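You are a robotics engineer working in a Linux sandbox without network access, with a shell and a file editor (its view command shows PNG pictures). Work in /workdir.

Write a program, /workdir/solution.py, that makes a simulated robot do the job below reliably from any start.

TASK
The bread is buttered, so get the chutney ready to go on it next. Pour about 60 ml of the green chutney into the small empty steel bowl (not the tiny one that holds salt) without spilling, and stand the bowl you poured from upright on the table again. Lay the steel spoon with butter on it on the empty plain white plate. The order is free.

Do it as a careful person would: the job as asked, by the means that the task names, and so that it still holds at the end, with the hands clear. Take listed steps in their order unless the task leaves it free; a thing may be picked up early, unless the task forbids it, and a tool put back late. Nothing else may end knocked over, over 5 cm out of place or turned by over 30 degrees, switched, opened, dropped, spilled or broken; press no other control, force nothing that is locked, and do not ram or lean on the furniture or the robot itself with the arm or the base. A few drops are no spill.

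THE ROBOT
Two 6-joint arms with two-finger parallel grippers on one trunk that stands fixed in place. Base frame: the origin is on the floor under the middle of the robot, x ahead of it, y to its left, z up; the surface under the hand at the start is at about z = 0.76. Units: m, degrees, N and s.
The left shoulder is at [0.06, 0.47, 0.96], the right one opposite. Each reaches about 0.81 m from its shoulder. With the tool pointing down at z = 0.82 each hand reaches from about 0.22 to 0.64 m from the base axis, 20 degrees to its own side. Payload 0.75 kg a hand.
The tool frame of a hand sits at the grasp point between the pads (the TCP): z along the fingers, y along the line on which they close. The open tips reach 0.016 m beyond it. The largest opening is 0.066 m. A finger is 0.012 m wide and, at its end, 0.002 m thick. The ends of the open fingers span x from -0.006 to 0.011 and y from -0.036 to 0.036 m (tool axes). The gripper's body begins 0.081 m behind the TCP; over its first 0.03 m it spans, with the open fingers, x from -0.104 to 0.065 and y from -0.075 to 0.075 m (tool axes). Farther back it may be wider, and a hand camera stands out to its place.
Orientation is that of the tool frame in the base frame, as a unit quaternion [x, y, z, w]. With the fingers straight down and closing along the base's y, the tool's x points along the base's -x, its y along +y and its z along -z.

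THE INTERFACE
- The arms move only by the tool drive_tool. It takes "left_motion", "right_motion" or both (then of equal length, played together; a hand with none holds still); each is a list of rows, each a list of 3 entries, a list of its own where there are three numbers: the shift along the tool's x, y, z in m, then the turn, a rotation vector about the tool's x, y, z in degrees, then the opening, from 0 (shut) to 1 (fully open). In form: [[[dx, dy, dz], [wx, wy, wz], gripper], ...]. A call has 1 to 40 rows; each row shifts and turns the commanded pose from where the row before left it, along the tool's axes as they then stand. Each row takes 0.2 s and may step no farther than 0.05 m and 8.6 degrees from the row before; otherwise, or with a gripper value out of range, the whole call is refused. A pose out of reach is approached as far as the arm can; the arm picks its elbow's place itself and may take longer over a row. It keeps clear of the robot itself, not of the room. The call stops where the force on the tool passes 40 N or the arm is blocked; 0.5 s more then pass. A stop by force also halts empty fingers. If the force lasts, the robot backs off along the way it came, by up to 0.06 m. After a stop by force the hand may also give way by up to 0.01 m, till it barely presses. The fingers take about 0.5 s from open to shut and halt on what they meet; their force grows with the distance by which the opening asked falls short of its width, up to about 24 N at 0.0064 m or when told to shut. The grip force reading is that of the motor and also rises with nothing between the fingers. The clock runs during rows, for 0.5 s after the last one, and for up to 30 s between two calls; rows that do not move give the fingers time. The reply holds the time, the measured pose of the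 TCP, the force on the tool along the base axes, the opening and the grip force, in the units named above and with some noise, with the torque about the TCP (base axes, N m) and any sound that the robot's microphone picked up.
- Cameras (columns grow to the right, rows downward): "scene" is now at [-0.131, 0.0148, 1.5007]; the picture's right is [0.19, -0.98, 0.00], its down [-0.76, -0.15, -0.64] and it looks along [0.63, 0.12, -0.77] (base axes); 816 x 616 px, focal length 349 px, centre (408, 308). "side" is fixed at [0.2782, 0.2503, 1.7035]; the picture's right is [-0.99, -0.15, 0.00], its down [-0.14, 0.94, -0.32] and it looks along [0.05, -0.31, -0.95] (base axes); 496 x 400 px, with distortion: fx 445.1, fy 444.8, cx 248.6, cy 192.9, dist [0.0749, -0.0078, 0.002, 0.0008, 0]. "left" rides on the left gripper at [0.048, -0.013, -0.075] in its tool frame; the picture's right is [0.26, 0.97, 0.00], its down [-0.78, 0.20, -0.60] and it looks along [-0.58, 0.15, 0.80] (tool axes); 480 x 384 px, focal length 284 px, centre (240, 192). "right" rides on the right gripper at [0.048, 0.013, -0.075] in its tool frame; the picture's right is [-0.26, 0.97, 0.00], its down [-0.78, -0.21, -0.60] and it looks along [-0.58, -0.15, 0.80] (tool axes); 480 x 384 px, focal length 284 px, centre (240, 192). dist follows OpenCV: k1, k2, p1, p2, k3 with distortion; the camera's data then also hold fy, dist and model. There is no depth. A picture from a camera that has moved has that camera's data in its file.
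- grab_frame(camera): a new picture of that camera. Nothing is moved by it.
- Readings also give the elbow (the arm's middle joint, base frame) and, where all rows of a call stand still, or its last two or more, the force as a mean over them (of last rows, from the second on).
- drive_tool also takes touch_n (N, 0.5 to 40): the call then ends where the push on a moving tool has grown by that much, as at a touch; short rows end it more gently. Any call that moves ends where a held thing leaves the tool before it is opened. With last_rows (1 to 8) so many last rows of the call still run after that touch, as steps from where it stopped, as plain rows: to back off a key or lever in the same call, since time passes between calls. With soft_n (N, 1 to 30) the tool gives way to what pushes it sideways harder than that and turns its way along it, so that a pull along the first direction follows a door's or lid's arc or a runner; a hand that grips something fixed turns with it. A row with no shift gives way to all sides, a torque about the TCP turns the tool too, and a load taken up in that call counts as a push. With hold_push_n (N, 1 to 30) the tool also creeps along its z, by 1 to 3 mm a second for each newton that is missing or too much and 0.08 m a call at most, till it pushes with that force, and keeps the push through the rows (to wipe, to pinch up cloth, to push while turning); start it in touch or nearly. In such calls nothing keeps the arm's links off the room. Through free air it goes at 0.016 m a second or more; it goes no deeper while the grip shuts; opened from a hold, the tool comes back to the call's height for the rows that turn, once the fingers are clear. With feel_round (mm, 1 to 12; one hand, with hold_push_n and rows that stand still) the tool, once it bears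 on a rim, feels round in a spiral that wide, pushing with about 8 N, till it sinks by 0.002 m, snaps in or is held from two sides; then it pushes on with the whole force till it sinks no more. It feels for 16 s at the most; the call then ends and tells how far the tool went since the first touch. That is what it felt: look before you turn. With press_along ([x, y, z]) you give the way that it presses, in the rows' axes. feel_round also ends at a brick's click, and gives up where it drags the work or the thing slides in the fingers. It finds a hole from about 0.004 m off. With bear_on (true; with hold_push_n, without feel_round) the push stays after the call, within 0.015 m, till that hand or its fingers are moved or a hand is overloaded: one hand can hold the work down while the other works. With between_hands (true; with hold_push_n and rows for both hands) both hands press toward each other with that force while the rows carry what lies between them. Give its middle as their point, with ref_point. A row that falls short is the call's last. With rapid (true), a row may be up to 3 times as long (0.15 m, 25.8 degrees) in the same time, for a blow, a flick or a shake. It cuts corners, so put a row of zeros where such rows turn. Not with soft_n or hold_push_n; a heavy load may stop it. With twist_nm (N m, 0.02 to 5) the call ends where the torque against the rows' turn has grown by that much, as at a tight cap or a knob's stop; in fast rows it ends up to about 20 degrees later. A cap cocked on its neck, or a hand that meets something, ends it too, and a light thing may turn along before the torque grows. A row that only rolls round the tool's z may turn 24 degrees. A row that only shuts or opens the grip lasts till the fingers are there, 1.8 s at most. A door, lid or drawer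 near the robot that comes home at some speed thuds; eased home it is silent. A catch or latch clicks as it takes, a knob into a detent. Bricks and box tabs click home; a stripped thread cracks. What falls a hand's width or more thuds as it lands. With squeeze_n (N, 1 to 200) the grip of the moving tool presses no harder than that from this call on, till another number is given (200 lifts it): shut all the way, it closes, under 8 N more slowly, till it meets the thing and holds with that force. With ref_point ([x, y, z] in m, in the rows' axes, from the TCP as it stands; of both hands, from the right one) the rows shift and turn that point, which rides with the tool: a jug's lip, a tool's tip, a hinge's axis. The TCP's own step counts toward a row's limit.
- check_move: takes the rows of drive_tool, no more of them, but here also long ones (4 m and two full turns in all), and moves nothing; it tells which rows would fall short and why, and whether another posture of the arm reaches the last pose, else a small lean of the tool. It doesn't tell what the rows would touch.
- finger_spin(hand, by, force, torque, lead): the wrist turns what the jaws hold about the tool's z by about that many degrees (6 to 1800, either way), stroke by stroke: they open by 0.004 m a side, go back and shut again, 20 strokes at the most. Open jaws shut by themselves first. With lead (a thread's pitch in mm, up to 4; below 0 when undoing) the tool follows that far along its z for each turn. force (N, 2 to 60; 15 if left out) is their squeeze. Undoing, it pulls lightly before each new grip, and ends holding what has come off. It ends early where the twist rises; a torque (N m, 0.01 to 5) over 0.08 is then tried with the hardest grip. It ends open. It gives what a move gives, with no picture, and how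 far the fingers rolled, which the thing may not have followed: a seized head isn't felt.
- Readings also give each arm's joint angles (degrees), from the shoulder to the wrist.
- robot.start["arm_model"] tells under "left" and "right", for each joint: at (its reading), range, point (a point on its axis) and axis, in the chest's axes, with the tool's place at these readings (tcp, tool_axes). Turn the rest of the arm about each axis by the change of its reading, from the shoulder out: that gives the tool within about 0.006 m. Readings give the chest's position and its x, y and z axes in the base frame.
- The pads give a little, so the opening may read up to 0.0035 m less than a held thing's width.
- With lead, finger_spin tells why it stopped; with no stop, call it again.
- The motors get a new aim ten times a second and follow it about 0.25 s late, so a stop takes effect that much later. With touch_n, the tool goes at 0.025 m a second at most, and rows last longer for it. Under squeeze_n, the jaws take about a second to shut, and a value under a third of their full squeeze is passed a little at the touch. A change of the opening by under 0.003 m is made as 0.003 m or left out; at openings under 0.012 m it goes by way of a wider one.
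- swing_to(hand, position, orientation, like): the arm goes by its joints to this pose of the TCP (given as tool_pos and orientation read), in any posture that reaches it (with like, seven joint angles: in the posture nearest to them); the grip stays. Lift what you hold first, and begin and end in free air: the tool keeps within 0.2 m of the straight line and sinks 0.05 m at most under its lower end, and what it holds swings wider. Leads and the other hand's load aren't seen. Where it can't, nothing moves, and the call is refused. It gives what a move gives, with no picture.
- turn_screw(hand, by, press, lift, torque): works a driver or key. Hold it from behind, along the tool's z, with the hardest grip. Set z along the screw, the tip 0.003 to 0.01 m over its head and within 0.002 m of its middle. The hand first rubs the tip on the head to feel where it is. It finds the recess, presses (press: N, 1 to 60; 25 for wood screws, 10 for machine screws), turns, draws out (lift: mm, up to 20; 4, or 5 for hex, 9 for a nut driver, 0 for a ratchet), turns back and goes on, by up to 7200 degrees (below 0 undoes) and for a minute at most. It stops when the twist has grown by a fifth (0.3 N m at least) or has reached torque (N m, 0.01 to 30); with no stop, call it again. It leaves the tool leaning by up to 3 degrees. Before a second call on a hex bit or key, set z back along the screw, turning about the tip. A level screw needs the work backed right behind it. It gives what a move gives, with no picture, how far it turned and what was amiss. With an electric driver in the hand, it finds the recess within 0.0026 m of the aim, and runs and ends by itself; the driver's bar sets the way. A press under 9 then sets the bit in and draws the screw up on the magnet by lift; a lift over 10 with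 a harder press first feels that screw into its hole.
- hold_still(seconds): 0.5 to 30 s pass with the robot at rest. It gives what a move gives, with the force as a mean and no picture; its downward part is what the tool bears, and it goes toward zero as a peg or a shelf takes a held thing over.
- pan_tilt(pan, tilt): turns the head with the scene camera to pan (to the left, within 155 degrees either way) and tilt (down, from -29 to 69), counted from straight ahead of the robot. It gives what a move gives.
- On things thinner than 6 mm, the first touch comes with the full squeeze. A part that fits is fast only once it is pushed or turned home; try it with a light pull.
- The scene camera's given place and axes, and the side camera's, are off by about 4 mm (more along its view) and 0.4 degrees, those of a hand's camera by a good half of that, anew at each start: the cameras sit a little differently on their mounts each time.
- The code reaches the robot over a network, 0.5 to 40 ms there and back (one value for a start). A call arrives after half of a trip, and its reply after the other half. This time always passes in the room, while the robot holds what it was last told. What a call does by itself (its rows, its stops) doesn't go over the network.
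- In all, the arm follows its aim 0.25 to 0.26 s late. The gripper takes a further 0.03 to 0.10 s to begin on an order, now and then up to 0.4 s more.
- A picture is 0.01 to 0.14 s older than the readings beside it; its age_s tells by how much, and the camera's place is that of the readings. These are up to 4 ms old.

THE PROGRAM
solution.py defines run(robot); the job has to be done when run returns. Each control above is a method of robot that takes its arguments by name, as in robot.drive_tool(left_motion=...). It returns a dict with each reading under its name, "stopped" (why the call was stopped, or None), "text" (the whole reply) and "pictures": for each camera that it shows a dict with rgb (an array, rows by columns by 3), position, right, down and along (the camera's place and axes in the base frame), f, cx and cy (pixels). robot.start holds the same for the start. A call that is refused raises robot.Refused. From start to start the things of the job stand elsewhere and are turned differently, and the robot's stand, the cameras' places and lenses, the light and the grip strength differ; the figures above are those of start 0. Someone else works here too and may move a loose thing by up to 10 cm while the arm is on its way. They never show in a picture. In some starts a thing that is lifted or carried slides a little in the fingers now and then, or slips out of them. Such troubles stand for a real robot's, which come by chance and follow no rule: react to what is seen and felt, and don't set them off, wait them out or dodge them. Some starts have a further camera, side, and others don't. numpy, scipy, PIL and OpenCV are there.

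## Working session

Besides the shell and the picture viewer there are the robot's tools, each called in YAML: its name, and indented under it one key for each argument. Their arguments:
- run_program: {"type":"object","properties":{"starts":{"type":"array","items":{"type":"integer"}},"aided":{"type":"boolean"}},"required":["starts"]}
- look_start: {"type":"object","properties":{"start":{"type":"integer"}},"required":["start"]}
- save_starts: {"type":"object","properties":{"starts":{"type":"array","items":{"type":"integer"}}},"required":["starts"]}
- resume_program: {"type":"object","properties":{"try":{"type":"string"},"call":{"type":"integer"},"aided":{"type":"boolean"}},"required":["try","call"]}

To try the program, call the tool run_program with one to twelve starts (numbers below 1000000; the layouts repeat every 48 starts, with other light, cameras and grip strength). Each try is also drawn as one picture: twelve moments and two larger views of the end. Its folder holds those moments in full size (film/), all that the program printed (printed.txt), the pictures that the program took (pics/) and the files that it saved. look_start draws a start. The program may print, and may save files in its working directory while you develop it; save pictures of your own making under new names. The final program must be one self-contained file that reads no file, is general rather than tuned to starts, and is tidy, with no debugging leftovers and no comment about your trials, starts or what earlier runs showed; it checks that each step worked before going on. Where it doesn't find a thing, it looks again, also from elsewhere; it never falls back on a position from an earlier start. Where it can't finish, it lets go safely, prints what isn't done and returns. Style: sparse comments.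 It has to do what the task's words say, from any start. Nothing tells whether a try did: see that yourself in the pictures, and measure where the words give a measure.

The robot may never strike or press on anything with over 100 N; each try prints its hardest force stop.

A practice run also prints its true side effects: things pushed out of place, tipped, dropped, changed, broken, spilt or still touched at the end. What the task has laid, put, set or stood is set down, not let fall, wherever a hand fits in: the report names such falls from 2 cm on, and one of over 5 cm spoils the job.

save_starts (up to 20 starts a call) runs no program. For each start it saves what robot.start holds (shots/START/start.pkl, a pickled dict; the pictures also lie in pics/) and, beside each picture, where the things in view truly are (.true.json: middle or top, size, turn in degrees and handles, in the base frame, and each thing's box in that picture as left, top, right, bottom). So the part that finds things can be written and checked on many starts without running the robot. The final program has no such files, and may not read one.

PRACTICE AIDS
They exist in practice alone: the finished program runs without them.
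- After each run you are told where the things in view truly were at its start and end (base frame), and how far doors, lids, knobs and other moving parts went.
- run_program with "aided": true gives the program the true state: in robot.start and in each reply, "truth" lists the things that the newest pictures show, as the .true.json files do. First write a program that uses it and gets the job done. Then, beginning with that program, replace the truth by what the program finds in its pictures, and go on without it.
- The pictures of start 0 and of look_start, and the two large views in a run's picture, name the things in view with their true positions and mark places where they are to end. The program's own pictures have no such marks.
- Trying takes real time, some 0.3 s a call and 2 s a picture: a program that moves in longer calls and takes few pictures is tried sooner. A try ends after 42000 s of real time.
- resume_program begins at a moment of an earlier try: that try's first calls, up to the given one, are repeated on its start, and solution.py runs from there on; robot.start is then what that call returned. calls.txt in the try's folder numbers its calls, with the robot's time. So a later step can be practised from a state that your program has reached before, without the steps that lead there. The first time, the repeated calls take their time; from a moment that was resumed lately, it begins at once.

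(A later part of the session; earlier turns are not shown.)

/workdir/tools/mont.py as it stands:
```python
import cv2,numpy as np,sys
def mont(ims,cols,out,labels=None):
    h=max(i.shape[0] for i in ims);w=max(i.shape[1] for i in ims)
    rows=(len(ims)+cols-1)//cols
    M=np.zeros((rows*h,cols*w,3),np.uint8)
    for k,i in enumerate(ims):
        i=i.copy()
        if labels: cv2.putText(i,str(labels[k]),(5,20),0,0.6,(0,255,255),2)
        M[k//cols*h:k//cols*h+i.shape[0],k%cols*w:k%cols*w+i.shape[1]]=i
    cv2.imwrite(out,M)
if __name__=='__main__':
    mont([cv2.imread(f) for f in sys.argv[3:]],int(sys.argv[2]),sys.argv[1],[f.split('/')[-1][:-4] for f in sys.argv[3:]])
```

View /workdir/out/a.png

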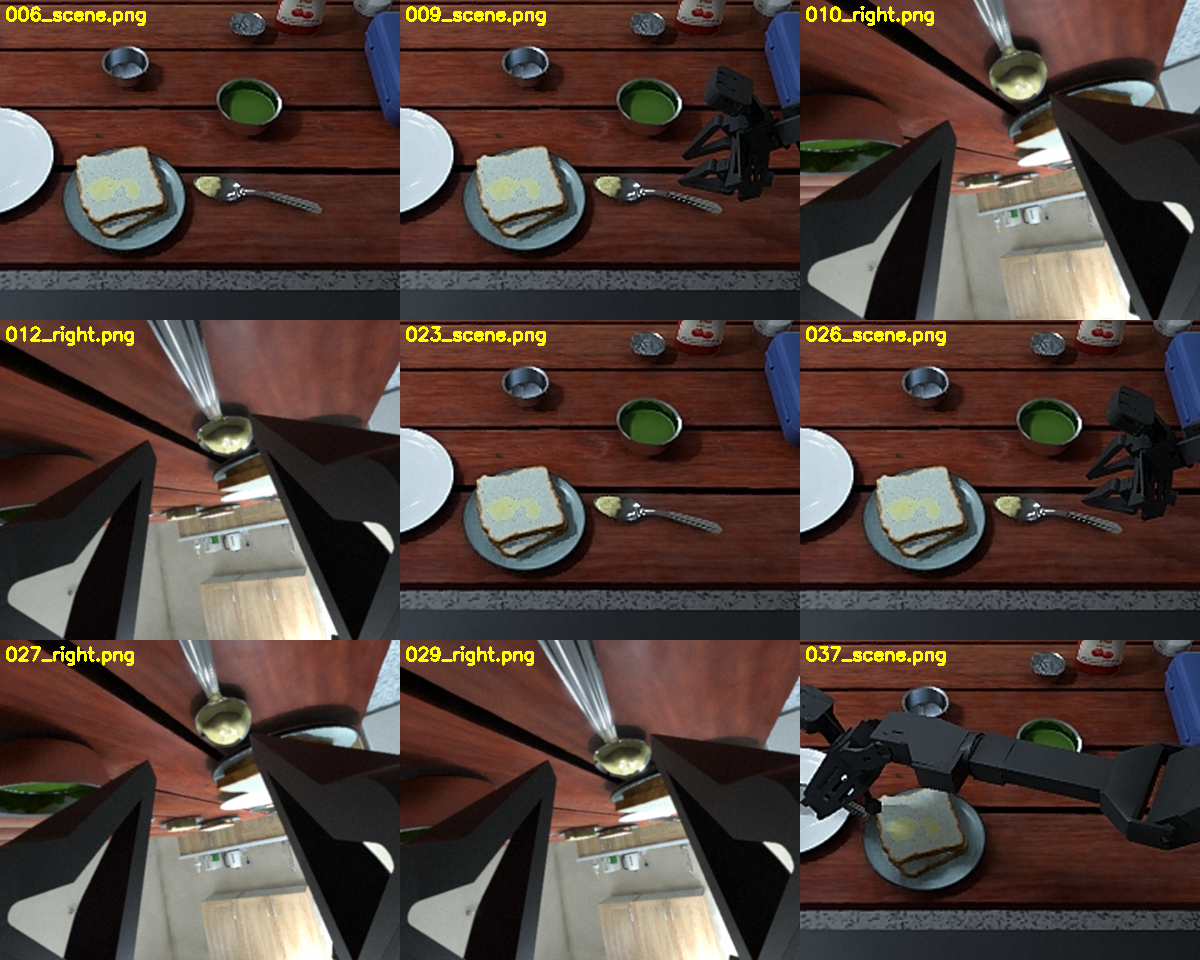

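run_program:
  starts: [96,97,98,101,105,110,112,116,117,119,122,124]

```text
start 96: the program ran to its end; ended at 255 s after 162 calls; force stops 0; side effects: none; picture: runs/034_start96/film.png
truly, at the start (base frame, m): steel bowl of green chutney middle [0.489, -0.192, 0.782], turned -155.0 degrees; small steel dip bowl middle [0.553, 0.001, 0.778], turned -32.0 degrees; plank table top [0.47, -0.1, 0.76], turned -90.0 degrees; steel butter spoon middle [0.303, -0.231, 0.766], turned 77.0 degrees; side plate middle [0.36, 0.165, 0.77], turned -90.0 degrees; butter-smeared bread slice middle [0.312, -0.033, 0.786]; bread slice middle [0.298, -0.038, 0.773]; speckled side plate middle [0.296, -0.041, 0.769], turned -90.0 degrees; tomato slice middle [0.358, 0.343, 0.774], turned -15.0 degrees; tomato slice middle [0.364, 0.352, 0.767], turned -7.0 degrees; tomato slice middle [0.295, 0.36, 0.767], turned 33.0 degrees; steel plate of salad slices middle [0.34, 0.405, 0.769], turned -90.0 degrees; tomato slice middle [0.325, 0.413, 0.768], turned 171.0 degrees; cucumber slice middle [0.399, 0.428, 0.766], turned 156.0 degrees; block of soft butter middle [0.635, 0.261, 0.777]; tomato ketchup bottle flip lid middle [0.675, -0.35, 0.96], turned to -0.0 degrees (shut 0.0, open 150.0)
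truly, at the end (base frame, m): steel bowl of green chutney middle [0.49, -0.188, 0.782], turned -156.0 degrees; small steel dip bowl middle [0.553, 0.001, 0.778], turned -32.0 degrees; plank table top [0.47, -0.1, 0.76], turned -90.0 degrees; steel butter spoon middle [0.346, 0.16, 0.778], turned 68.0 degrees; side plate middle [0.36, 0.165, 0.77], turned -90.0 degrees; cucumber slice middle [0.316, 0.466, 0.767], turned 151.0 degrees; cucumber slice middle [0.358, 0.454, 0.771], turned 170.0 degrees; tomato slice middle [0.325, 0.413, 0.768], turned 171.0 degrees; cucumber slice middle [0.364, 0.463, 0.766], turned -95.0 degrees; steel plate of salad slices middle [0.34, 0.405, 0.769], turned -90.0 degrees; cucumber slice middle [0.399, 0.428, 0.766], turned 156.0 degrees; tomato slice middle [0.295, 0.36, 0.767], turned 33.0 degrees; tomato slice middle [0.358, 0.343, 0.774], turned -15.0 degrees; boiled potato slice middle [0.366, 0.598, 0.768], turned 171.0 degrees; tomato slice middle [0.364, 0.352, 0.767], turned -7.0 degrees; lunch box lid middle [0.53, -0.523, 0.827], turned to -0.0 degrees (shut 0.0, open 105.0)
truly, parts that move: tomato ketchup bottle flip lid turns from 0 (shut) to 150 (open) degrees: -0 at the start, -0 to -0 on the way, -0 at the end; lunch box lid turns from 0 (shut) to 105 (open) degrees: -0 at the start, -0 to -0 on the way, -0 at the end; sandwich press lid turns from 0 (shut) to 100 (open) degrees: -0 at the start, -0 to -0 on the way, -0 at the end; dial turns from 0 (shut) to 355 (open) degrees: 0 at the start, 0 to 0 on the way, 0 at the end
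the right arm was stopped: stopped in row 6 (right hand): the held thing left the tool; the commanded pose is now the measured one
Done: about 56 ml poured.

start 97: the program ran to its end; ended at 656 s after 427 calls; force stops 0; side effects: none; picture: runs/034_start97/film.png
truly, at the start (base frame, m): steel bowl of green chutney middle [0.464, -0.169, 0.782], turned -2.0 degrees; small steel dip bowl middle [0.605, 0.033, 0.778], turned 0.0 degrees; plank table top [0.47, -0.05, 0.76], turned -90.0 degrees; steel butter spoon middle [0.303, -0.181, 0.766], turned 77.0 degrees; side plate middle [0.36, 0.215, 0.77], turned -90.0 degrees; butter-smeared bread slice middle [0.312, 0.017, 0.786]; bread slice middle [0.298, 0.012, 0.773]; speckled side plate middle [0.296, 0.009, 0.769], turned -90.0 degrees; tomato slice middle [0.358, 0.393, 0.774], turned -15.0 degrees; tomato slice middle [0.364, 0.402, 0.767], turned -7.0 degrees; tomato slice middle [0.295, 0.41, 0.767], turned 33.0 degrees; tomato ketchup bottle flip lid middle [0.675, -0.3, 0.96], turned to -0.0 degrees (shut 0.0, open 150.0); steel plate of salad slices middle [0.34, 0.455, 0.769], turned -90.0 degrees; tomato slice middle [0.325, 0.463, 0.768], turned 171.0 degrees; tiny steel salt bowl middle [0.652, -0.205, 0.774], turned -90.0 degrees; tomato ketchup bottle middle [0.675, -0.3, 0.858], turned -98.0 degrees
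truly, at the end (base frame, m): steel bowl of green chutney middle [0.548, -0.001, 0.782], turned 31.0 degrees; small steel dip bowl middle [0.626, 0.042, 0.778], turned -9.0 degrees; plank table top [0.47, -0.05, 0.76], turned -90.0 degrees; steel butter spoon middle [0.329, 0.186, 0.776], turned 74.0 degrees; side plate middle [0.36, 0.215, 0.77], turned -90.0 degrees; tomato slice middle [0.325, 0.463, 0.768], turned 171.0 degrees; cucumber slice middle [0.316, 0.516, 0.767], turned 151.0 degrees; cucumber slice middle [0.358, 0.504, 0.771], turned 170.0 degrees; tomato slice middle [0.295, 0.41, 0.767], turned 33.0 degrees; steel plate of salad slices middle [0.34, 0.455, 0.769], turned -90.0 degrees; tomato slice middle [0.358, 0.393, 0.774], turned -15.0 degrees; cucumber slice middle [0.364, 0.513, 0.766], turned -95.0 degrees; tomato slice middle [0.364, 0.402, 0.767], turned -7.0 degrees; cucumber slice middle [0.399, 0.478, 0.766], turned 156.0 degrees; lunch box lid middle [0.53, -0.473, 0.827], turned to -0.0 degrees (shut 0.0, open 105.0); boiled potato slice middle [0.366, 0.648, 0.768], turned 171.0 degrees
truly, parts that move: tomato ketchup bottle flip lid turns from 0 (shut) to 150 (open) degrees: -0 at the start, -0 to -0 on the way, -0 at the end; lunch box lid turns from 0 (shut) to 105 (open) degrees: -0 at the start, -0 to -0 on the way, -0 at the end; sandwich press lid turns from 0 (shut) to 100 (open) degrees: -0 at the start, -0 to -0 on the way, -0 at the end; dial turns from 0 (shut) to 355 (open) degrees: 0 at the start, 0 to 0 on the way, 0 at the end
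the left arm was stopped: stopped in row 5 (left hand): the held thing left the tool; the commanded pose is now the measured one
the chutney bowl has swung in the fingers
the chutney bowl has slid in the fingers
the chutney bowl has slid in the fingers
the empty bowl is not where it was
Done: about 60 ml poured.

start 98: the program ran to its end; ended at 189 s after 115 calls; force stops 0; side effects: none; picture: runs/034_start98/film.png
truly, at the start (base frame, m): steel bowl of green chutney middle [0.451, -0.166, 0.782], turned -60.0 degrees; small steel dip bowl middle [0.593, -0.001, 0.778], turned 11.0 degrees; plank table top [0.47, -0.05, 0.76], turned -90.0 degrees; steel butter spoon middle [0.303, -0.181, 0.766], turned 77.0 degrees; side plate middle [0.36, 0.215, 0.77], turned -90.0 degrees; butter-smeared bread slice middle [0.312, 0.017, 0.786]; bread slice middle [0.298, 0.012, 0.773]; speckled side plate middle [0.296, 0.009, 0.769], turned -90.0 degrees; tomato ketchup bottle middle [0.675, -0.3, 0.858], turned -98.0 degrees; tiny steel salt bowl middle [0.652, -0.205, 0.774], turned -90.0 degrees; tomato slice middle [0.358, 0.393, 0.774], turned -15.0 degrees; lunch box lid middle [0.53, -0.473, 0.827], turned to -0.0 degrees (shut 0.0, open 105.0); tomato slice middle [0.364, 0.402, 0.767], turned -7.0 degrees; tomato slice middle [0.295, 0.41, 0.767], turned 33.0 degrees; lunch box middle [0.53, -0.47, 0.782], turned -2.0 degrees; steel plate of salad slices middle [0.34, 0.455, 0.769], turned -90.0 degrees
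truly, at the end (base frame, m): steel bowl of green chutney middle [0.453, -0.16, 0.782], turned -59.0 degrees; small steel dip bowl middle [0.593, -0.001, 0.778], turned 11.0 degrees; plank table top [0.47, -0.05, 0.76], turned -90.0 degrees; steel butter spoon middle [0.362, 0.196, 0.777], turned 66.0 degrees; side plate middle [0.36, 0.215, 0.77], turned -90.0 degrees; tomato slice middle [0.325, 0.463, 0.768], turned 171.0 degrees; cucumber slice middle [0.358, 0.504, 0.771], turned 170.0 degrees; cucumber slice middle [0.316, 0.516, 0.767], turned 151.0 degrees; tomato slice middle [0.295, 0.41, 0.767], turned 33.0 degrees; steel plate of salad slices middle [0.34, 0.455, 0.769], turned -90.0 degrees; tomato slice middle [0.358, 0.393, 0.774], turned -15.0 degrees; cucumber slice middle [0.364, 0.513, 0.766], turned -95.0 degrees; tomato slice middle [0.364, 0.402, 0.767], turned -7.0 degrees; cucumber slice middle [0.399, 0.478, 0.766], turned 156.0 degrees; lunch box lid middle [0.53, -0.473, 0.827], turned to -0.0 degrees (shut 0.0, open 105.0); boiled potato slice middle [0.366, 0.648, 0.768], turned 171.0 degrees
truly, parts that move: lunch box lid turns from 0 (shut) to 105 (open) degrees: -0 at the start, -0 to -0 on the way, -0 at the end; sandwich press lid turns from 0 (shut) to 100 (open) degrees: -0 at the start, -0 to -0 on the way, -0 at the end; tomato ketchup bottle flip lid turns from 0 (shut) to 150 (open) degrees: -0 at the start, -0 to -0 on the way, -0 at the end; dial turns from 0 (shut) to 355 (open) degrees: 0 at the start, 0 to 0 on the way, 0 at the end
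Done: about 59 ml poured.

start 101: the program ran to its end; ended at 235 s after 147 calls; force stops 0; side effects: none; picture: runs/034_start101/film.png
truly, at the start (base frame, m): steel bowl of green chutney middle [0.518, -0.265, 0.782], turned 177.0 degrees; small steel dip bowl middle [0.591, -0.002, 0.778], turned 111.0 degrees; plank table top [0.47, -0.05, 0.76], turned -90.0 degrees; steel butter spoon middle [0.303, -0.181, 0.766], turned 77.0 degrees; side plate middle [0.36, 0.215, 0.77], turned -90.0 degrees; butter-smeared bread slice middle [0.312, 0.017, 0.786]; bread slice middle [0.298, 0.012, 0.773]; speckled side plate middle [0.296, 0.009, 0.769], turned -90.0 degrees; tomato ketchup bottle flip lid middle [0.675, -0.3, 0.96], turned to -0.0 degrees (shut 0.0, open 150.0); lunch box lid middle [0.53, -0.473, 0.827], turned to -0.0 degrees (shut 0.0, open 105.0); tomato ketchup bottle middle [0.675, -0.3, 0.858], turned -98.0 degrees; tomato slice middle [0.358, 0.393, 0.774], turned -15.0 degrees; tiny steel salt bowl middle [0.652, -0.205, 0.774], turned -90.0 degrees; tomato slice middle [0.364, 0.402, 0.767], turned -7.0 degrees; lunch box middle [0.53, -0.47, 0.782], turned -2.0 degrees; tomato slice middle [0.295, 0.41, 0.767], turned 33.0 degrees
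truly, at the end (base frame, m): steel bowl of green chutney middle [0.518, -0.268, 0.782], turned 173.0 degrees; small steel dip bowl middle [0.591, -0.002, 0.778], turned 111.0 degrees; plank table top [0.47, -0.05, 0.76], turned -90.0 degrees; steel butter spoon middle [0.351, 0.182, 0.777], turned 70.0 degrees; side plate middle [0.36, 0.215, 0.77], turned -90.0 degrees; tomato slice middle [0.325, 0.463, 0.768], turned 171.0 degrees; cucumber slice middle [0.358, 0.504, 0.771], turned 170.0 degrees; cucumber slice middle [0.316, 0.516, 0.767], turned 151.0 degrees; tomato slice middle [0.295, 0.41, 0.767], turned 33.0 degrees; steel plate of salad slices middle [0.34, 0.455, 0.769], turned -90.0 degrees; tomato slice middle [0.358, 0.393, 0.774], turned -15.0 degrees; cucumber slice middle [0.364, 0.513, 0.766], turned -95.0 degrees; tomato slice middle [0.364, 0.402, 0.767], turned -7.0 degrees; cucumber slice middle [0.399, 0.478, 0.766], turned 156.0 degrees; lunch box lid middle [0.53, -0.473, 0.827], turned to -0.0 degrees (shut 0.0, open 105.0); boiled potato slice middle [0.366, 0.648, 0.768], turned 171.0 degrees
truly, parts that move: tomato ketchup bottle flip lid turns from 0 (shut) to 150 (open) degrees: -0 at the start, -0 to -0 on the way, -0 at the end; lunch box lid turns from 0 (shut) to 105 (open) degrees: -0 at the start, -0 to -0 on the way, -0 at the end; sandwich press lid turns from 0 (shut) to 100 (open) degrees: -0 at the start, -0 to -0 on the way, -0 at the end; sandwich press switch turns from -7 (shut) to 7 (open) degrees: -7 at the start, -7 to -7 on the way, -7 at the end; dial turns from 0 (shut) to 355 (open) degrees: 0 at the start, 0 to 0 on the way, 0 at the end
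Done: about 62 ml poured.

start 105: the program ran to its end; ended at 187 s after 116 calls; force stops 0; side effects: none; picture: runs/034_start105/film.png
truly, at the start (base frame, m): steel bowl of green chutney middle [0.492, -0.27, 0.782], turned -50.0 degrees; small steel dip bowl middle [0.496, -0.039, 0.778], turned 169.0 degrees; plank table top [0.47, -0.1, 0.76], turned -90.0 degrees; steel butter spoon middle [0.303, -0.231, 0.766], turned 77.0 degrees; side plate middle [0.37, 0.161, 0.77], turned 0.0 degrees; butter-smeared bread slice middle [0.312, -0.033, 0.786]; bread slice middle [0.298, -0.038, 0.773]; speckled side plate middle [0.296, -0.041, 0.769], turned -90.0 degrees; tomato slice middle [0.358, 0.343, 0.774], turned -15.0 degrees; tomato slice middle [0.364, 0.352, 0.767], turned -7.0 degrees; tomato slice middle [0.295, 0.36, 0.767], turned 33.0 degrees; tomato ketchup bottle flip lid middle [0.675, -0.35, 0.96], turned to -0.0 degrees (shut 0.0, open 150.0); steel plate of salad slices middle [0.34, 0.405, 0.769], turned -90.0 degrees; tomato slice middle [0.325, 0.413, 0.768], turned 171.0 degrees; block of soft butter middle [0.635, 0.261, 0.777]; steel butter dish middle [0.635, 0.26, 0.767], turned -90.0 degrees
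truly, at the end (base frame, m): steel bowl of green chutney middle [0.496, -0.266, 0.782], turned -56.0 degrees; small steel dip bowl middle [0.496, -0.039, 0.778], turned 169.0 degrees; plank table top [0.47, -0.1, 0.76], turned -90.0 degrees; steel butter spoon middle [0.355, 0.118, 0.777], turned 69.0 degrees; side plate middle [0.37, 0.161, 0.77], turned 0.0 degrees; cucumber slice middle [0.316, 0.466, 0.767], turned 151.0 degrees; cucumber slice middle [0.358, 0.454, 0.771], turned 170.0 degrees; tomato slice middle [0.325, 0.413, 0.768], turned 171.0 degrees; cucumber slice middle [0.364, 0.463, 0.766], turned -95.0 degrees; steel plate of salad slices middle [0.34, 0.405, 0.769], turned -90.0 degrees; tomato slice middle [0.295, 0.36, 0.767], turned 33.0 degrees; cucumber slice middle [0.399, 0.428, 0.766], turned 156.0 degrees; tomato slice middle [0.358, 0.343, 0.774], turned -15.0 degrees; tomato slice middle [0.364, 0.352, 0.767], turned -7.0 degrees; boiled potato slice middle [0.366, 0.598, 0.768], turned 171.0 degrees; lunch box lid middle [0.53, -0.523, 0.827], turned to -0.0 degrees (shut 0.0, open 105.0)
truly, parts that move: tomato ketchup bottle flip lid turns from 0 (shut) to 150 (open) degrees: -0 at the start, -0 to -0 on the way, -0 at the end; lunch box lid turns from 0 (shut) to 105 (open) degrees: -0 at the start, -0 to -0 on the way, -0 at the end; dial turns from 0 (shut) to 355 (open) degrees: 0 at the start, 0 to 0 on the way, 0 at the end
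Done: about 56 ml poured.

start 110: the program ran to its end; ended at 237 s after 147 calls; force stops 0; side effects: none; picture: runs/034_start110/film.png
truly, at the start (base frame, m): steel bowl of green chutney middle [0.495, -0.28, 0.782], turned 64.0 degrees; small steel dip bowl middle [0.615, 0.105, 0.778], turned -63.0 degrees; plank table top [0.52, -0.05, 0.76], turned -90.0 degrees; steel butter spoon middle [0.353, -0.181, 0.766], turned 77.0 degrees; side plate middle [0.381, 0.217, 0.77], turned -92.0 degrees; butter-smeared bread slice middle [0.362, 0.017, 0.786]; bread slice middle [0.348, 0.012, 0.773]; speckled side plate middle [0.346, 0.009, 0.769], turned -90.0 degrees; tomato slice middle [0.408, 0.393, 0.774], turned -15.0 degrees; tomato slice middle [0.345, 0.41, 0.767], turned 33.0 degrees; tomato slice middle [0.414, 0.402, 0.767], turned -7.0 degrees; steel plate of salad slices middle [0.39, 0.455, 0.769], turned -90.0 degrees; tomato slice middle [0.375, 0.463, 0.768], turned 171.0 degrees; tomato ketchup bottle flip lid middle [0.725, -0.3, 0.96], turned to -0.0 degrees (shut 0.0, open 150.0)
truly, at the end (base frame, m): steel bowl of green chutney middle [0.533, -0.003, 0.782], turned 64.0 degrees; small steel dip bowl middle [0.615, 0.105, 0.778], turned -63.0 degrees; plank table top [0.52, -0.05, 0.76], turned -90.0 degrees; steel butter spoon middle [0.369, 0.176, 0.777], turned 70.0 degrees; side plate middle [0.381, 0.217, 0.77], turned -92.0 degrees; tomato slice middle [0.375, 0.463, 0.768], turned 171.0 degrees; tomato slice middle [0.345, 0.41, 0.767], turned 33.0 degrees; cucumber slice middle [0.366, 0.516, 0.767], turned 151.0 degrees; cucumber slice middle [0.408, 0.504, 0.771], turned 170.0 degrees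; steel plate of salad slices middle [0.39, 0.455, 0.769], turned -90.0 degrees; tomato slice middle [0.408, 0.393, 0.774], turned -15.0 degrees; cucumber slice middle [0.414, 0.513, 0.766], turned -95.0 degrees; tomato slice middle [0.414, 0.402, 0.767], turned -7.0 degrees; cucumber slice middle [0.449, 0.478, 0.766], turned 156.0 degrees; boiled potato slice middle [0.416, 0.648, 0.768], turned 171.0 degrees; onion slice middle [0.333, 0.685, 0.766], turned 160.0 degrees
truly, parts that move: tomato ketchup bottle flip lid turns from 0 (shut) to 150 (open) degrees: -0 at the start, -0 to -0 on the way, -0 at the end; lunch box lid turns from 0 (shut) to 105 (open) degrees: -0 at the start, -0 to -0 on the way, -0 at the end; sandwich press lid turns from 0 (shut) to 100 (open) degrees: -0 at the start, -0 to -0 on the way, -0 at the end; dial turns from 0 (shut) to 355 (open) degrees: 0 at the start, 0 to 0 on the way, 0 at the end
Done: about 63 ml poured.

start 112: the program ran to its end; ended at 196 s after 127 calls; force stops 0; side effects: none; picture: runs/034_start112/film.png
truly, at the start (base frame, m): steel bowl of green chutney middle [0.549, -0.244, 0.782], turned 87.0 degrees; small steel dip bowl middle [0.582, 0.004, 0.778], turned 141.0 degrees; plank table top [0.52, -0.1, 0.76], turned -90.0 degrees; steel butter spoon middle [0.353, -0.231, 0.766], turned 77.0 degrees; side plate middle [0.41, 0.165, 0.77], turned -90.0 degrees; butter-smeared bread slice middle [0.362, -0.033, 0.786]; bread slice middle [0.348, -0.038, 0.773]; speckled side plate middle [0.346, -0.04, 0.769], turned -90.0 degrees; tomato slice middle [0.408, 0.343, 0.774], turned -15.0 degrees; tomato slice middle [0.345, 0.36, 0.767], turned 33.0 degrees;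 tomato slice middle [0.414, 0.352, 0.767], turned -7.0 degrees
truly, at the end (base frame, m): steel bowl of green chutney middle [0.56, -0.238, 0.782], turned 81.0 degrees; small steel dip bowl middle [0.582, 0.004, 0.778], turned 141.0 degrees; plank table top [0.52, -0.1, 0.76], turned -90.0 degrees; steel butter spoon middle [0.397, 0.139, 0.777], turned 69.0 degrees; side plate middle [0.41, 0.165, 0.77], turned -90.0 degrees; cucumber slice middle [0.366, 0.467, 0.767], turned 151.0 degrees; tomato slice middle [0.375, 0.413, 0.768], turned 171.0 degrees; cucumber slice middle [0.408, 0.454, 0.771], turned 170.0 degrees; cucumber slice middle [0.414, 0.463, 0.766], turned -95.0 degrees; tomato slice middle [0.345, 0.36, 0.767], turned 33.0 degrees; steel plate of salad slices middle [0.39, 0.405, 0.769], turned -90.0 degrees; tomato slice middle [0.408, 0.343, 0.774], turned -15.0 degrees; cucumber slice middle [0.449, 0.429, 0.766], turned 156.0 degrees; tomato slice middle [0.414, 0.352, 0.767], turned -7.0 degrees; onion slice middle [0.333, 0.635, 0.766], turned 160.0 degrees; boiled potato slice middle [0.416, 0.598, 0.768], turned 171.0 degrees
truly, parts that move: lunch box lid turns from 0 (shut) to 105 (open) degrees: -0 at the start, -0 to -0 on the way, -0 at the end; sandwich press lid turns from 0 (shut) to 100 (open) degrees: -0 at the start, -0 to -0 on the way, -0 at the end; tomato ketchup bottle flip lid turns from 0 (shut) to 150 (open) degrees: -0 at the start, -0 to -0 on the way, -0 at the end; dial turns from 0 (shut) to 355 (open) degrees: 0 at the start, 0 to 0 on the way, 0 at the end
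Done: about 59 ml poured.

start 116: the program ran to its end; ended at 315 s after 188 calls; force stops 0; side effects: none; picture: runs/034_start116/film.png
truly, at the start (base frame, m): steel bowl of green chutney middle [0.445, -0.274, 0.782], turned 121.0 degrees; small steel dip bowl middle [0.567, 0.074, 0.778], turned -118.0 degrees; plank table top [0.47, -0.05, 0.76], turned -90.0 degrees; steel butter spoon middle [0.303, -0.181, 0.766], turned 77.0 degrees; side plate middle [0.36, 0.215, 0.77], turned -90.0 degrees; butter-smeared bread slice middle [0.312, 0.017, 0.786]; bread slice middle [0.298, 0.012, 0.773]; speckled side plate middle [0.296, 0.009, 0.769], turned -90.0 degrees; tomato slice middle [0.358, 0.393, 0.774], turned -15.0 degrees; tomato slice middle [0.364, 0.402, 0.767], turned -7.0 degrees; tomato slice middle [0.295, 0.41, 0.767], turned 33.0 degrees; tomato ketchup bottle flip lid middle [0.675, -0.3, 0.96], turned to -0.0 degrees (shut 0.0, open 150.0); steel plate of salad slices middle [0.34, 0.455, 0.769], turned -90.0 degrees; tomato slice middle [0.325, 0.463, 0.768], turned 171.0 degrees; block of soft butter middle [0.635, 0.311, 0.777]; steel butter dish middle [0.635, 0.31, 0.767], turned -90.0 degrees
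truly, at the end (base frame, m): steel bowl of green chutney middle [0.481, -0.042, 0.782], turned 123.0 degrees; small steel dip bowl middle [0.567, 0.074, 0.778], turned -118.0 degrees; plank table top [0.47, -0.05, 0.76], turned -90.0 degrees; steel butter spoon middle [0.342, 0.18, 0.777], turned 66.0 degrees; side plate middle [0.36, 0.215, 0.77], turned -90.0 degrees; tomato slice middle [0.325, 0.463, 0.768], turned 171.0 degrees; cucumber slice middle [0.358, 0.504, 0.771], turned 170.0 degrees; cucumber slice middle [0.316, 0.516, 0.767], turned 151.0 degrees; tomato slice middle [0.295, 0.41, 0.767], turned 33.0 degrees; steel plate of salad slices middle [0.34, 0.455, 0.769], turned -90.0 degrees; tomato slice middle [0.358, 0.393, 0.774], turned -15.0 degrees; cucumber slice middle [0.364, 0.513, 0.766], turned -95.0 degrees; tomato slice middle [0.364, 0.402, 0.767], turned -7.0 degrees; cucumber slice middle [0.399, 0.478, 0.766], turned 156.0 degrees; lunch box lid middle [0.53, -0.473, 0.827], turned to -0.0 degrees (shut 0.0, open 105.0); boiled potato slice middle [0.366, 0.648, 0.768], turned 171.0 degrees
truly, parts that move: tomato ketchup bottle flip lid turns from 0 (shut) to 150 (open) degrees: -0 at the start, -0 to -0 on the way, -0 at the end; lunch box lid turns from 0 (shut) to 105 (open) degrees: -0 at the start, -0 to -0 on the way, -0 at the end; sandwich press lid turns from 0 (shut) to 100 (open) degrees: -0 at the start, -0 to -0 on the way, -0 at the end; sandwich press switch turns from -7 (shut) to 7 (open) degrees: -7 at the start, -7 to -7 on the way, -7 at the end; dial turns from 0 (shut) to 355 (open) degrees: 0 at the start, 0 to 0 on the way, 0 at the end
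the chutney bowl has slid in the fingers
Done: about 63 ml poured.

start 117: the program ran to its end; ended at 212 s after 137 calls; force stops 0; side effects: none; picture: runs/034_start117/film.png
truly, at the start (base frame, m): steel bowl of green chutney middle [0.497, -0.149, 0.782], turned -13.0 degrees; small steel dip bowl middle [0.526, 0.054, 0.778], turned 70.0 degrees; plank table top [0.47, -0.05, 0.76], turned -90.0 degrees; steel butter spoon middle [0.303, -0.181, 0.766], turned 77.0 degrees; side plate middle [0.36, 0.215, 0.77], turned -90.0 degrees; butter-smeared bread slice middle [0.312, 0.017, 0.786]; bread slice middle [0.298, 0.012, 0.773]; speckled side plate middle [0.296, 0.009, 0.769], turned -90.0 degrees; tomato slice middle [0.358, 0.393, 0.774], turned -15.0 degrees; tomato ketchup bottle middle [0.675, -0.3, 0.858], turned -98.0 degrees; tiny steel salt bowl middle [0.652, -0.205, 0.774], turned -90.0 degrees; tomato slice middle [0.364, 0.402, 0.767], turned -7.0 degrees; lunch box lid middle [0.53, -0.473, 0.827], turned to -0.0 degrees (shut 0.0, open 105.0); tomato slice middle [0.295, 0.41, 0.767], turned 33.0 degrees; lunch box middle [0.53, -0.47, 0.782], turned -2.0 degrees; steel plate of salad slices middle [0.34, 0.455, 0.769], turned -90.0 degrees
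truly, at the end (base frame, m): steel bowl of green chutney middle [0.5, -0.151, 0.782], turned -15.0 degrees; small steel dip bowl middle [0.526, 0.054, 0.778], turned 70.0 degrees; plank table top [0.47, -0.05, 0.76], turned -90.0 degrees; steel butter spoon middle [0.348, 0.186, 0.777], turned 70.0 degrees; side plate middle [0.36, 0.215, 0.77], turned -90.0 degrees; tomato slice middle [0.325, 0.463, 0.768], turned 171.0 degrees; cucumber slice middle [0.358, 0.504, 0.771], turned 170.0 degrees; cucumber slice middle [0.316, 0.516, 0.767], turned 151.0 degrees; tomato slice middle [0.295, 0.41, 0.767], turned 33.0 degrees; steel plate of salad slices middle [0.34, 0.455, 0.769], turned -90.0 degrees; tomato slice middle [0.358, 0.393, 0.774], turned -15.0 degrees; cucumber slice middle [0.364, 0.513, 0.766], turned -95.0 degrees; tomato slice middle [0.364, 0.402, 0.767], turned -7.0 degrees; cucumber slice middle [0.399, 0.478, 0.766], turned 156.0 degrees; lunch box lid middle [0.53, -0.473, 0.827], turned to -0.0 degrees (shut 0.0, open 105.0); boiled potato slice middle [0.366, 0.648, 0.768], turned 171.0 degrees
truly, parts that move: lunch box lid turns from 0 (shut) to 105 (open) degrees: -0 at the start, -0 to -0 on the way, -0 at the end; sandwich press lid turns from 0 (shut) to 100 (open) degrees: -0 at the start, -0 to -0 on the way, -0 at the end; tomato ketchup bottle flip lid turns from 0 (shut) to 150 (open) degrees: -0 at the start, -0 to -0 on the way, -0 at the end; dial turns from 0 (shut) to 355 (open) degrees: 0 at the start, 0 to 0 on the way, 0 at the end
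Done: about 59 ml poured.

start 119: the program ran to its end; ended at 258 s after 156 calls; force stops 0; side effects: none; picture: runs/034_start119/film.png
truly, at the start (base frame, m): steel bowl of green chutney middle [0.484, -0.147, 0.782], turned -104.0 degrees; small steel dip bowl middle [0.555, 0.096, 0.778], turned -72.0 degrees; plank table top [0.47, -0.05, 0.76], turned -90.0 degrees; steel butter spoon middle [0.303, -0.181, 0.766], turned 77.0 degrees; side plate middle [0.36, 0.215, 0.77], turned -90.0 degrees; butter-smeared bread slice middle [0.312, 0.017, 0.786]; bread slice middle [0.298, 0.012, 0.773]; speckled side plate middle [0.296, 0.009, 0.769], turned -90.0 degrees; tomato slice middle [0.358, 0.393, 0.774], turned -15.0 degrees; tomato slice middle [0.364, 0.402, 0.767], turned -7.0 degrees; tomato slice middle [0.295, 0.41, 0.767], turned 33.0 degrees; tomato ketchup bottle flip lid middle [0.675, -0.3, 0.96], turned to -0.0 degrees (shut 0.0, open 150.0); tiny steel salt bowl middle [0.652, -0.205, 0.774], turned -90.0 degrees; steel plate of salad slices middle [0.34, 0.455, 0.769], turned -90.0 degrees; tomato slice middle [0.325, 0.463, 0.768], turned 171.0 degrees; tomato ketchup bottle middle [0.675, -0.3, 0.858], turned -98.0 degrees
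truly, at the end (base frame, m): steel bowl of green chutney middle [0.49, -0.03, 0.782], turned -109.0 degrees; small steel dip bowl middle [0.555, 0.096, 0.778], turned -72.0 degrees; plank table top [0.47, -0.05, 0.76], turned -90.0 degrees; steel butter spoon middle [0.349, 0.176, 0.777], turned 68.0 degrees; side plate middle [0.36, 0.215, 0.77], turned -90.0 degrees; tomato slice middle [0.325, 0.463, 0.768], turned 171.0 degrees; cucumber slice middle [0.358, 0.504, 0.771], turned 170.0 degrees; cucumber slice middle [0.316, 0.516, 0.767], turned 151.0 degrees; tomato slice middle [0.295, 0.41, 0.767], turned 33.0 degrees; steel plate of salad slices middle [0.34, 0.455, 0.769], turned -90.0 degrees; tomato slice middle [0.358, 0.393, 0.774], turned -15.0 degrees; cucumber slice middle [0.364, 0.513, 0.766], turned -95.0 degrees; tomato slice middle [0.364, 0.402, 0.767], turned -7.0 degrees; cucumber slice middle [0.399, 0.478, 0.766], turned 156.0 degrees; lunch box lid middle [0.53, -0.473, 0.827], turned to -0.0 degrees (shut 0.0, open 105.0); boiled potato slice middle [0.366, 0.648, 0.768], turned 171.0 degrees
truly, parts that move: tomato ketchup bottle flip lid turns from 0 (shut) to 150 (open) degrees: -0 at the start, -0 to -0 on the way, -0 at the end; lunch box lid turns from 0 (shut) to 105 (open) degrees: -0 at the start, -0 to -0 on the way, -0 at the end; sandwich press lid turns from 0 (shut) to 100 (open) degrees: -0 at the start, -0 to -0 on the way, -0 at the end; dial turns from 0 (shut) to 355 (open) degrees: 0 at the start, 0 to 0 on the way, 0 at the end
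Done: about 66 ml poured.

start 122: the program ran to its end; ended at 218 s after 135 calls; force stops 0; side effects: none; picture: runs/034_start122/film.png
truly, at the start (base frame, m): steel bowl of green chutney middle [0.461, -0.076, 0.782], turned 86.0 degrees; small steel dip bowl middle [0.559, 0.059, 0.778], turned -116.0 degrees; plank table top [0.47, -0.05, 0.76], turned -90.0 degrees; steel butter spoon middle [0.303, -0.181, 0.766], turned 77.0 degrees; side plate middle [0.36, 0.215, 0.77], turned -90.0 degrees; tomato slice middle [0.358, 0.393, 0.774], turned -15.0 degrees; butter-smeared bread slice middle [0.312, 0.017, 0.786]; tomato slice middle [0.364, 0.402, 0.767], turned -7.0 degrees; bread slice middle [0.298, 0.012, 0.773]; speckled side plate middle [0.296, 0.009, 0.769], turned -90.0 degrees; tomato ketchup bottle flip lid middle [0.675, -0.3, 0.96], turned to -0.0 degrees (shut 0.0, open 150.0); tomato slice middle [0.295, 0.41, 0.767], turned 33.0 degrees; block of soft butter middle [0.635, 0.311, 0.777]; steel butter dish middle [0.635, 0.31, 0.767], turned -90.0 degrees; steel plate of salad slices middle [0.34, 0.455, 0.769], turned -90.0 degrees; tomato ketchup bottle middle [0.675, -0.3, 0.858], turned -98.0 degrees
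truly, at the end (base frame, m): steel bowl of green chutney middle [0.468, -0.086, 0.782], turned 87.0 degrees; small steel dip bowl middle [0.559, 0.059, 0.778], turned -116.0 degrees; plank table top [0.47, -0.05, 0.76], turned -90.0 degrees; steel butter spoon middle [0.346, 0.183, 0.776], turned 68.0 degrees; side plate middle [0.36, 0.215, 0.77], turned -90.0 degrees; tomato slice middle [0.325, 0.463, 0.768], turned 171.0 degrees; cucumber slice middle [0.358, 0.504, 0.771], turned 170.0 degrees; tomato slice middle [0.295, 0.41, 0.767], turned 33.0 degrees; cucumber slice middle [0.316, 0.516, 0.767], turned 151.0 degrees; steel plate of salad slices middle [0.34, 0.455, 0.769], turned -90.0 degrees; tomato slice middle [0.358, 0.393, 0.774], turned -15.0 degrees; cucumber slice middle [0.364, 0.513, 0.766], turned -95.0 degrees; tomato slice middle [0.364, 0.402, 0.767], turned -7.0 degrees; cucumber slice middle [0.399, 0.478, 0.766], turned 156.0 degrees; lunch box lid middle [0.53, -0.473, 0.827], turned to -0.0 degrees (shut 0.0, open 105.0); sandwich press lid middle [0.407, -0.745, 0.853], turned to -0.0 degrees (shut 0.0, open 100.0)
truly, parts that move: tomato ketchup bottle flip lid turns from 0 (shut) to 150 (open) degrees: -0 at the start, -0 to -0 on the way, -0 at the end; lunch box lid turns from 0 (shut) to 105 (open) degrees: -0 at the start, -0 to -0 on the way, -0 at the end; dial turns from 0 (shut) to 355 (open) degrees: 0 at the start, 0 to 0 on the way, 0 at the end; sandwich press lid turns from 0 (shut) to 100 (open) degrees: -0 at the start, -0 to -0 on the way, -0 at the end
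Done: about 60 ml poured.

start 124: the program ran to its end; ended at 323 s after 188 calls; force stops 1, the hardest at 40 N; side effects: none; picture: runs/034_start124/film.png
truly, at the start (base frame, m): steel bowl of green chutney middle [0.557, -0.272, 0.782], turned -66.0 degrees; small steel dip bowl middle [0.592, 0.035, 0.778], turned -101.0 degrees; plank table top [0.52, -0.05, 0.76], turned -90.0 degrees; steel butter spoon middle [0.353, -0.181, 0.766], turned 77.0 degrees; side plate middle [0.41, 0.215, 0.77], turned -90.0 degrees; butter-smeared bread slice middle [0.362, 0.017, 0.786]; bread slice middle [0.348, 0.012, 0.773]; speckled side plate middle [0.346, 0.009, 0.769], turned -90.0 degrees; tomato ketchup bottle flip lid middle [0.725, -0.3, 0.96], turned to -0.0 degrees (shut 0.0, open 150.0); lunch box lid middle [0.58, -0.473, 0.827], turned to -0.0 degrees (shut 0.0, open 105.0); tomato ketchup bottle middle [0.725, -0.3, 0.858], turned -98.0 degrees; lunch box middle [0.58, -0.47, 0.782], turned -2.0 degrees; tiny steel salt bowl middle [0.702, -0.205, 0.774], turned -90.0 degrees; tomato slice middle [0.345, 0.41, 0.767], turned 33.0 degrees; tomato slice middle [0.408, 0.393, 0.774], turned -15.0 degrees; tomato slice middle [0.414, 0.402, 0.767], turned -7.0 degrees
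truly, at the end (base frame, m): steel bowl of green chutney middle [0.567, -0.269, 0.782], turned -65.0 degrees; small steel dip bowl middle [0.592, 0.035, 0.778], turned -101.0 degrees; plank table top [0.52, -0.05, 0.76], turned -90.0 degrees; steel butter spoon middle [0.401, 0.185, 0.777], turned 57.0 degrees; side plate middle [0.41, 0.215, 0.77], turned -90.0 degrees; tomato slice middle [0.375, 0.463, 0.768], turned 171.0 degrees; tomato slice middle [0.345, 0.41, 0.767], turned 33.0 degrees; cucumber slice middle [0.366, 0.516, 0.767], turned 151.0 degrees; steel plate of salad slices middle [0.39, 0.455, 0.769], turned -90.0 degrees; cucumber slice middle [0.408, 0.504, 0.771], turned 170.0 degrees; tomato slice middle [0.408, 0.393, 0.774], turned -15.0 degrees; cucumber slice middle [0.414, 0.513, 0.766], turned -95.0 degrees; tomato slice middle [0.414, 0.402, 0.767], turned -7.0 degrees; cucumber slice middle [0.449, 0.478, 0.766], turned 156.0 degrees; lunch box lid middle [0.58, -0.473, 0.827], turned to -0.0 degrees (shut 0.0, open 105.0); boiled potato slice middle [0.416, 0.648, 0.768], turned 171.0 degrees
truly, parts that move: tomato ketchup bottle flip lid turns from 0 (shut) to 150 (open) degrees: -0 at the start, -0 to -0 on the way, -0 at the end; lunch box lid turns from 0 (shut) to 105 (open) degrees: -0 at the start, -0 to -0 on the way, -0 at the end; dial turns from 0 (shut) to 355 (open) degrees: 0 at the start, 0 to 0 on the way, 0 at the end; sandwich press lid turns from 0 (shut) to 100 (open) degrees: -0 at the start, -0 to -0 on the way, -0 at the end
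the chutney bowl has slid in the fingers
the chutney bowl has slid in the fingers
Done: about 60 ml poured.
```

```bash
cd /workdir && ls runs/034_start97/pics | grep png | sed 's/.png//' | tr '\n' ' ' | sed 's/_scene/S/g;s/_left/L/g;s/_right/R/g'; python - <<'P'
import sys,glob,cv2; sys.path.insert(0,'/workdir/tools')
from mont import mont
fs=[f for f in sorted(glob.glob('/workdir/runs/034_start97/pics/*scene.png')) if '/000' not in f]
ims=[cv2.resize(cv2.imread(f)[210:370,300:520],(275,200),interpolation=cv2.INTER_CUBIC) for f in fs]
mont(ims,5,'/workdir/out/a.png',[f.split('/')[-1][:3] for f in fs])
P
```

```text
000L 000R 000S 000_side 005S 008S 009R 012R 020S 030S 032S 034S 036S 039S 040R 043R 047R 049R 051R 053R 056R 066S 070R 072R 075S 076L 079L 082L 085L 086R 096S 100R 102R 104S 105L 108L 111L 113L 114R 117L 119L 121L 123R 125R 128R 131R 134R 138R 141R 145R 148R 151R 155R 158R 161R 165R 168R 171R 175R 178R 181R 186R 188R 200S 203R 205R 208S 209L 212L 215L 217L 227S 230R 232R 235S 236L 239L 244L 246L 256S 259R 261R 263S 264L 267L 270L 272L 273R 283S 286R 288R 290S 291L 294L 297L 299L 300R 302L 304L 306L 308R 310R 312R 316R 319R 322R 325R 328R 331R 334R 337R 340R 343R 347R 350R 353R 356R 359R 362R 365R 368R 371R 374R 377R 381R 384R 387R 390R 393R 396R 399R 402R 405R 408R 411R 415R 418R 421R 424R 427R 430R 433R 436R 439R 442R 445R 448R 452R 465S 
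```

View /workdir/out/a.png

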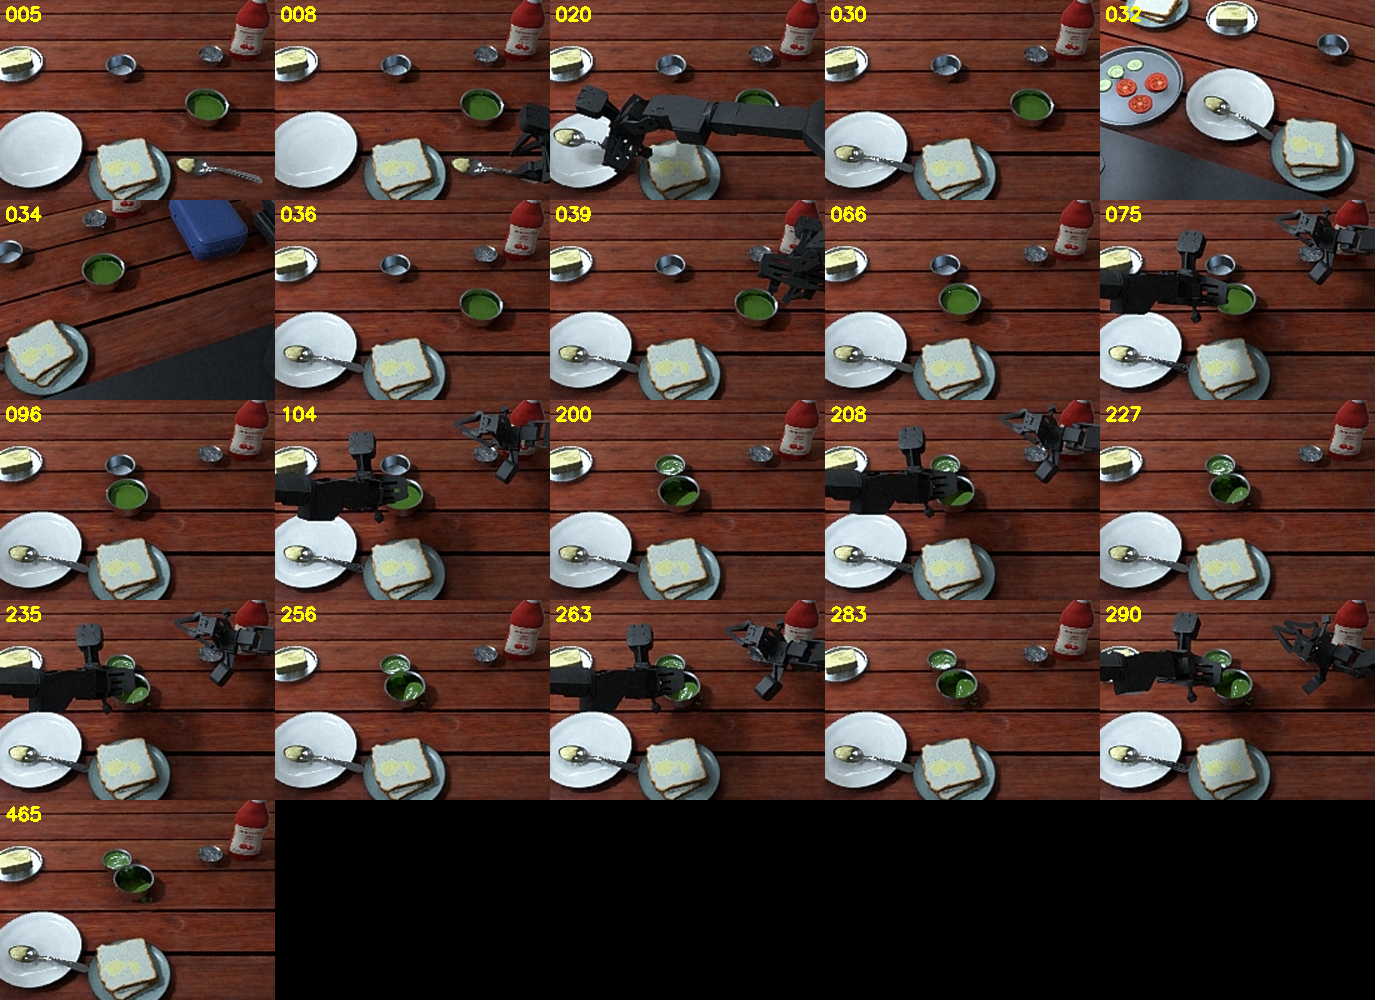

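```bash
cd /workdir && python - <<'P'
import sys,glob,cv2; sys.path.insert(0,'/workdir/tools')
from mont import mont
d='/workdir/runs/034_start97/pics/'
ids='079 082 085 111 117 181 186 188 212 215 217 239 244 246 267 270 272 273 297 452'.split()
fs=[glob.glob(d+i+'_*.png')[0] for i in ids]
ims=[cv2.resize(cv2.imread(f),(280,224),interpolation=cv2.INTER_AREA) for f in fs]
mont(ims,5,'/workdir/out/a.png',[f.split('/')[-1][:5] for f in fs])
P
```

```text
(no output)
```

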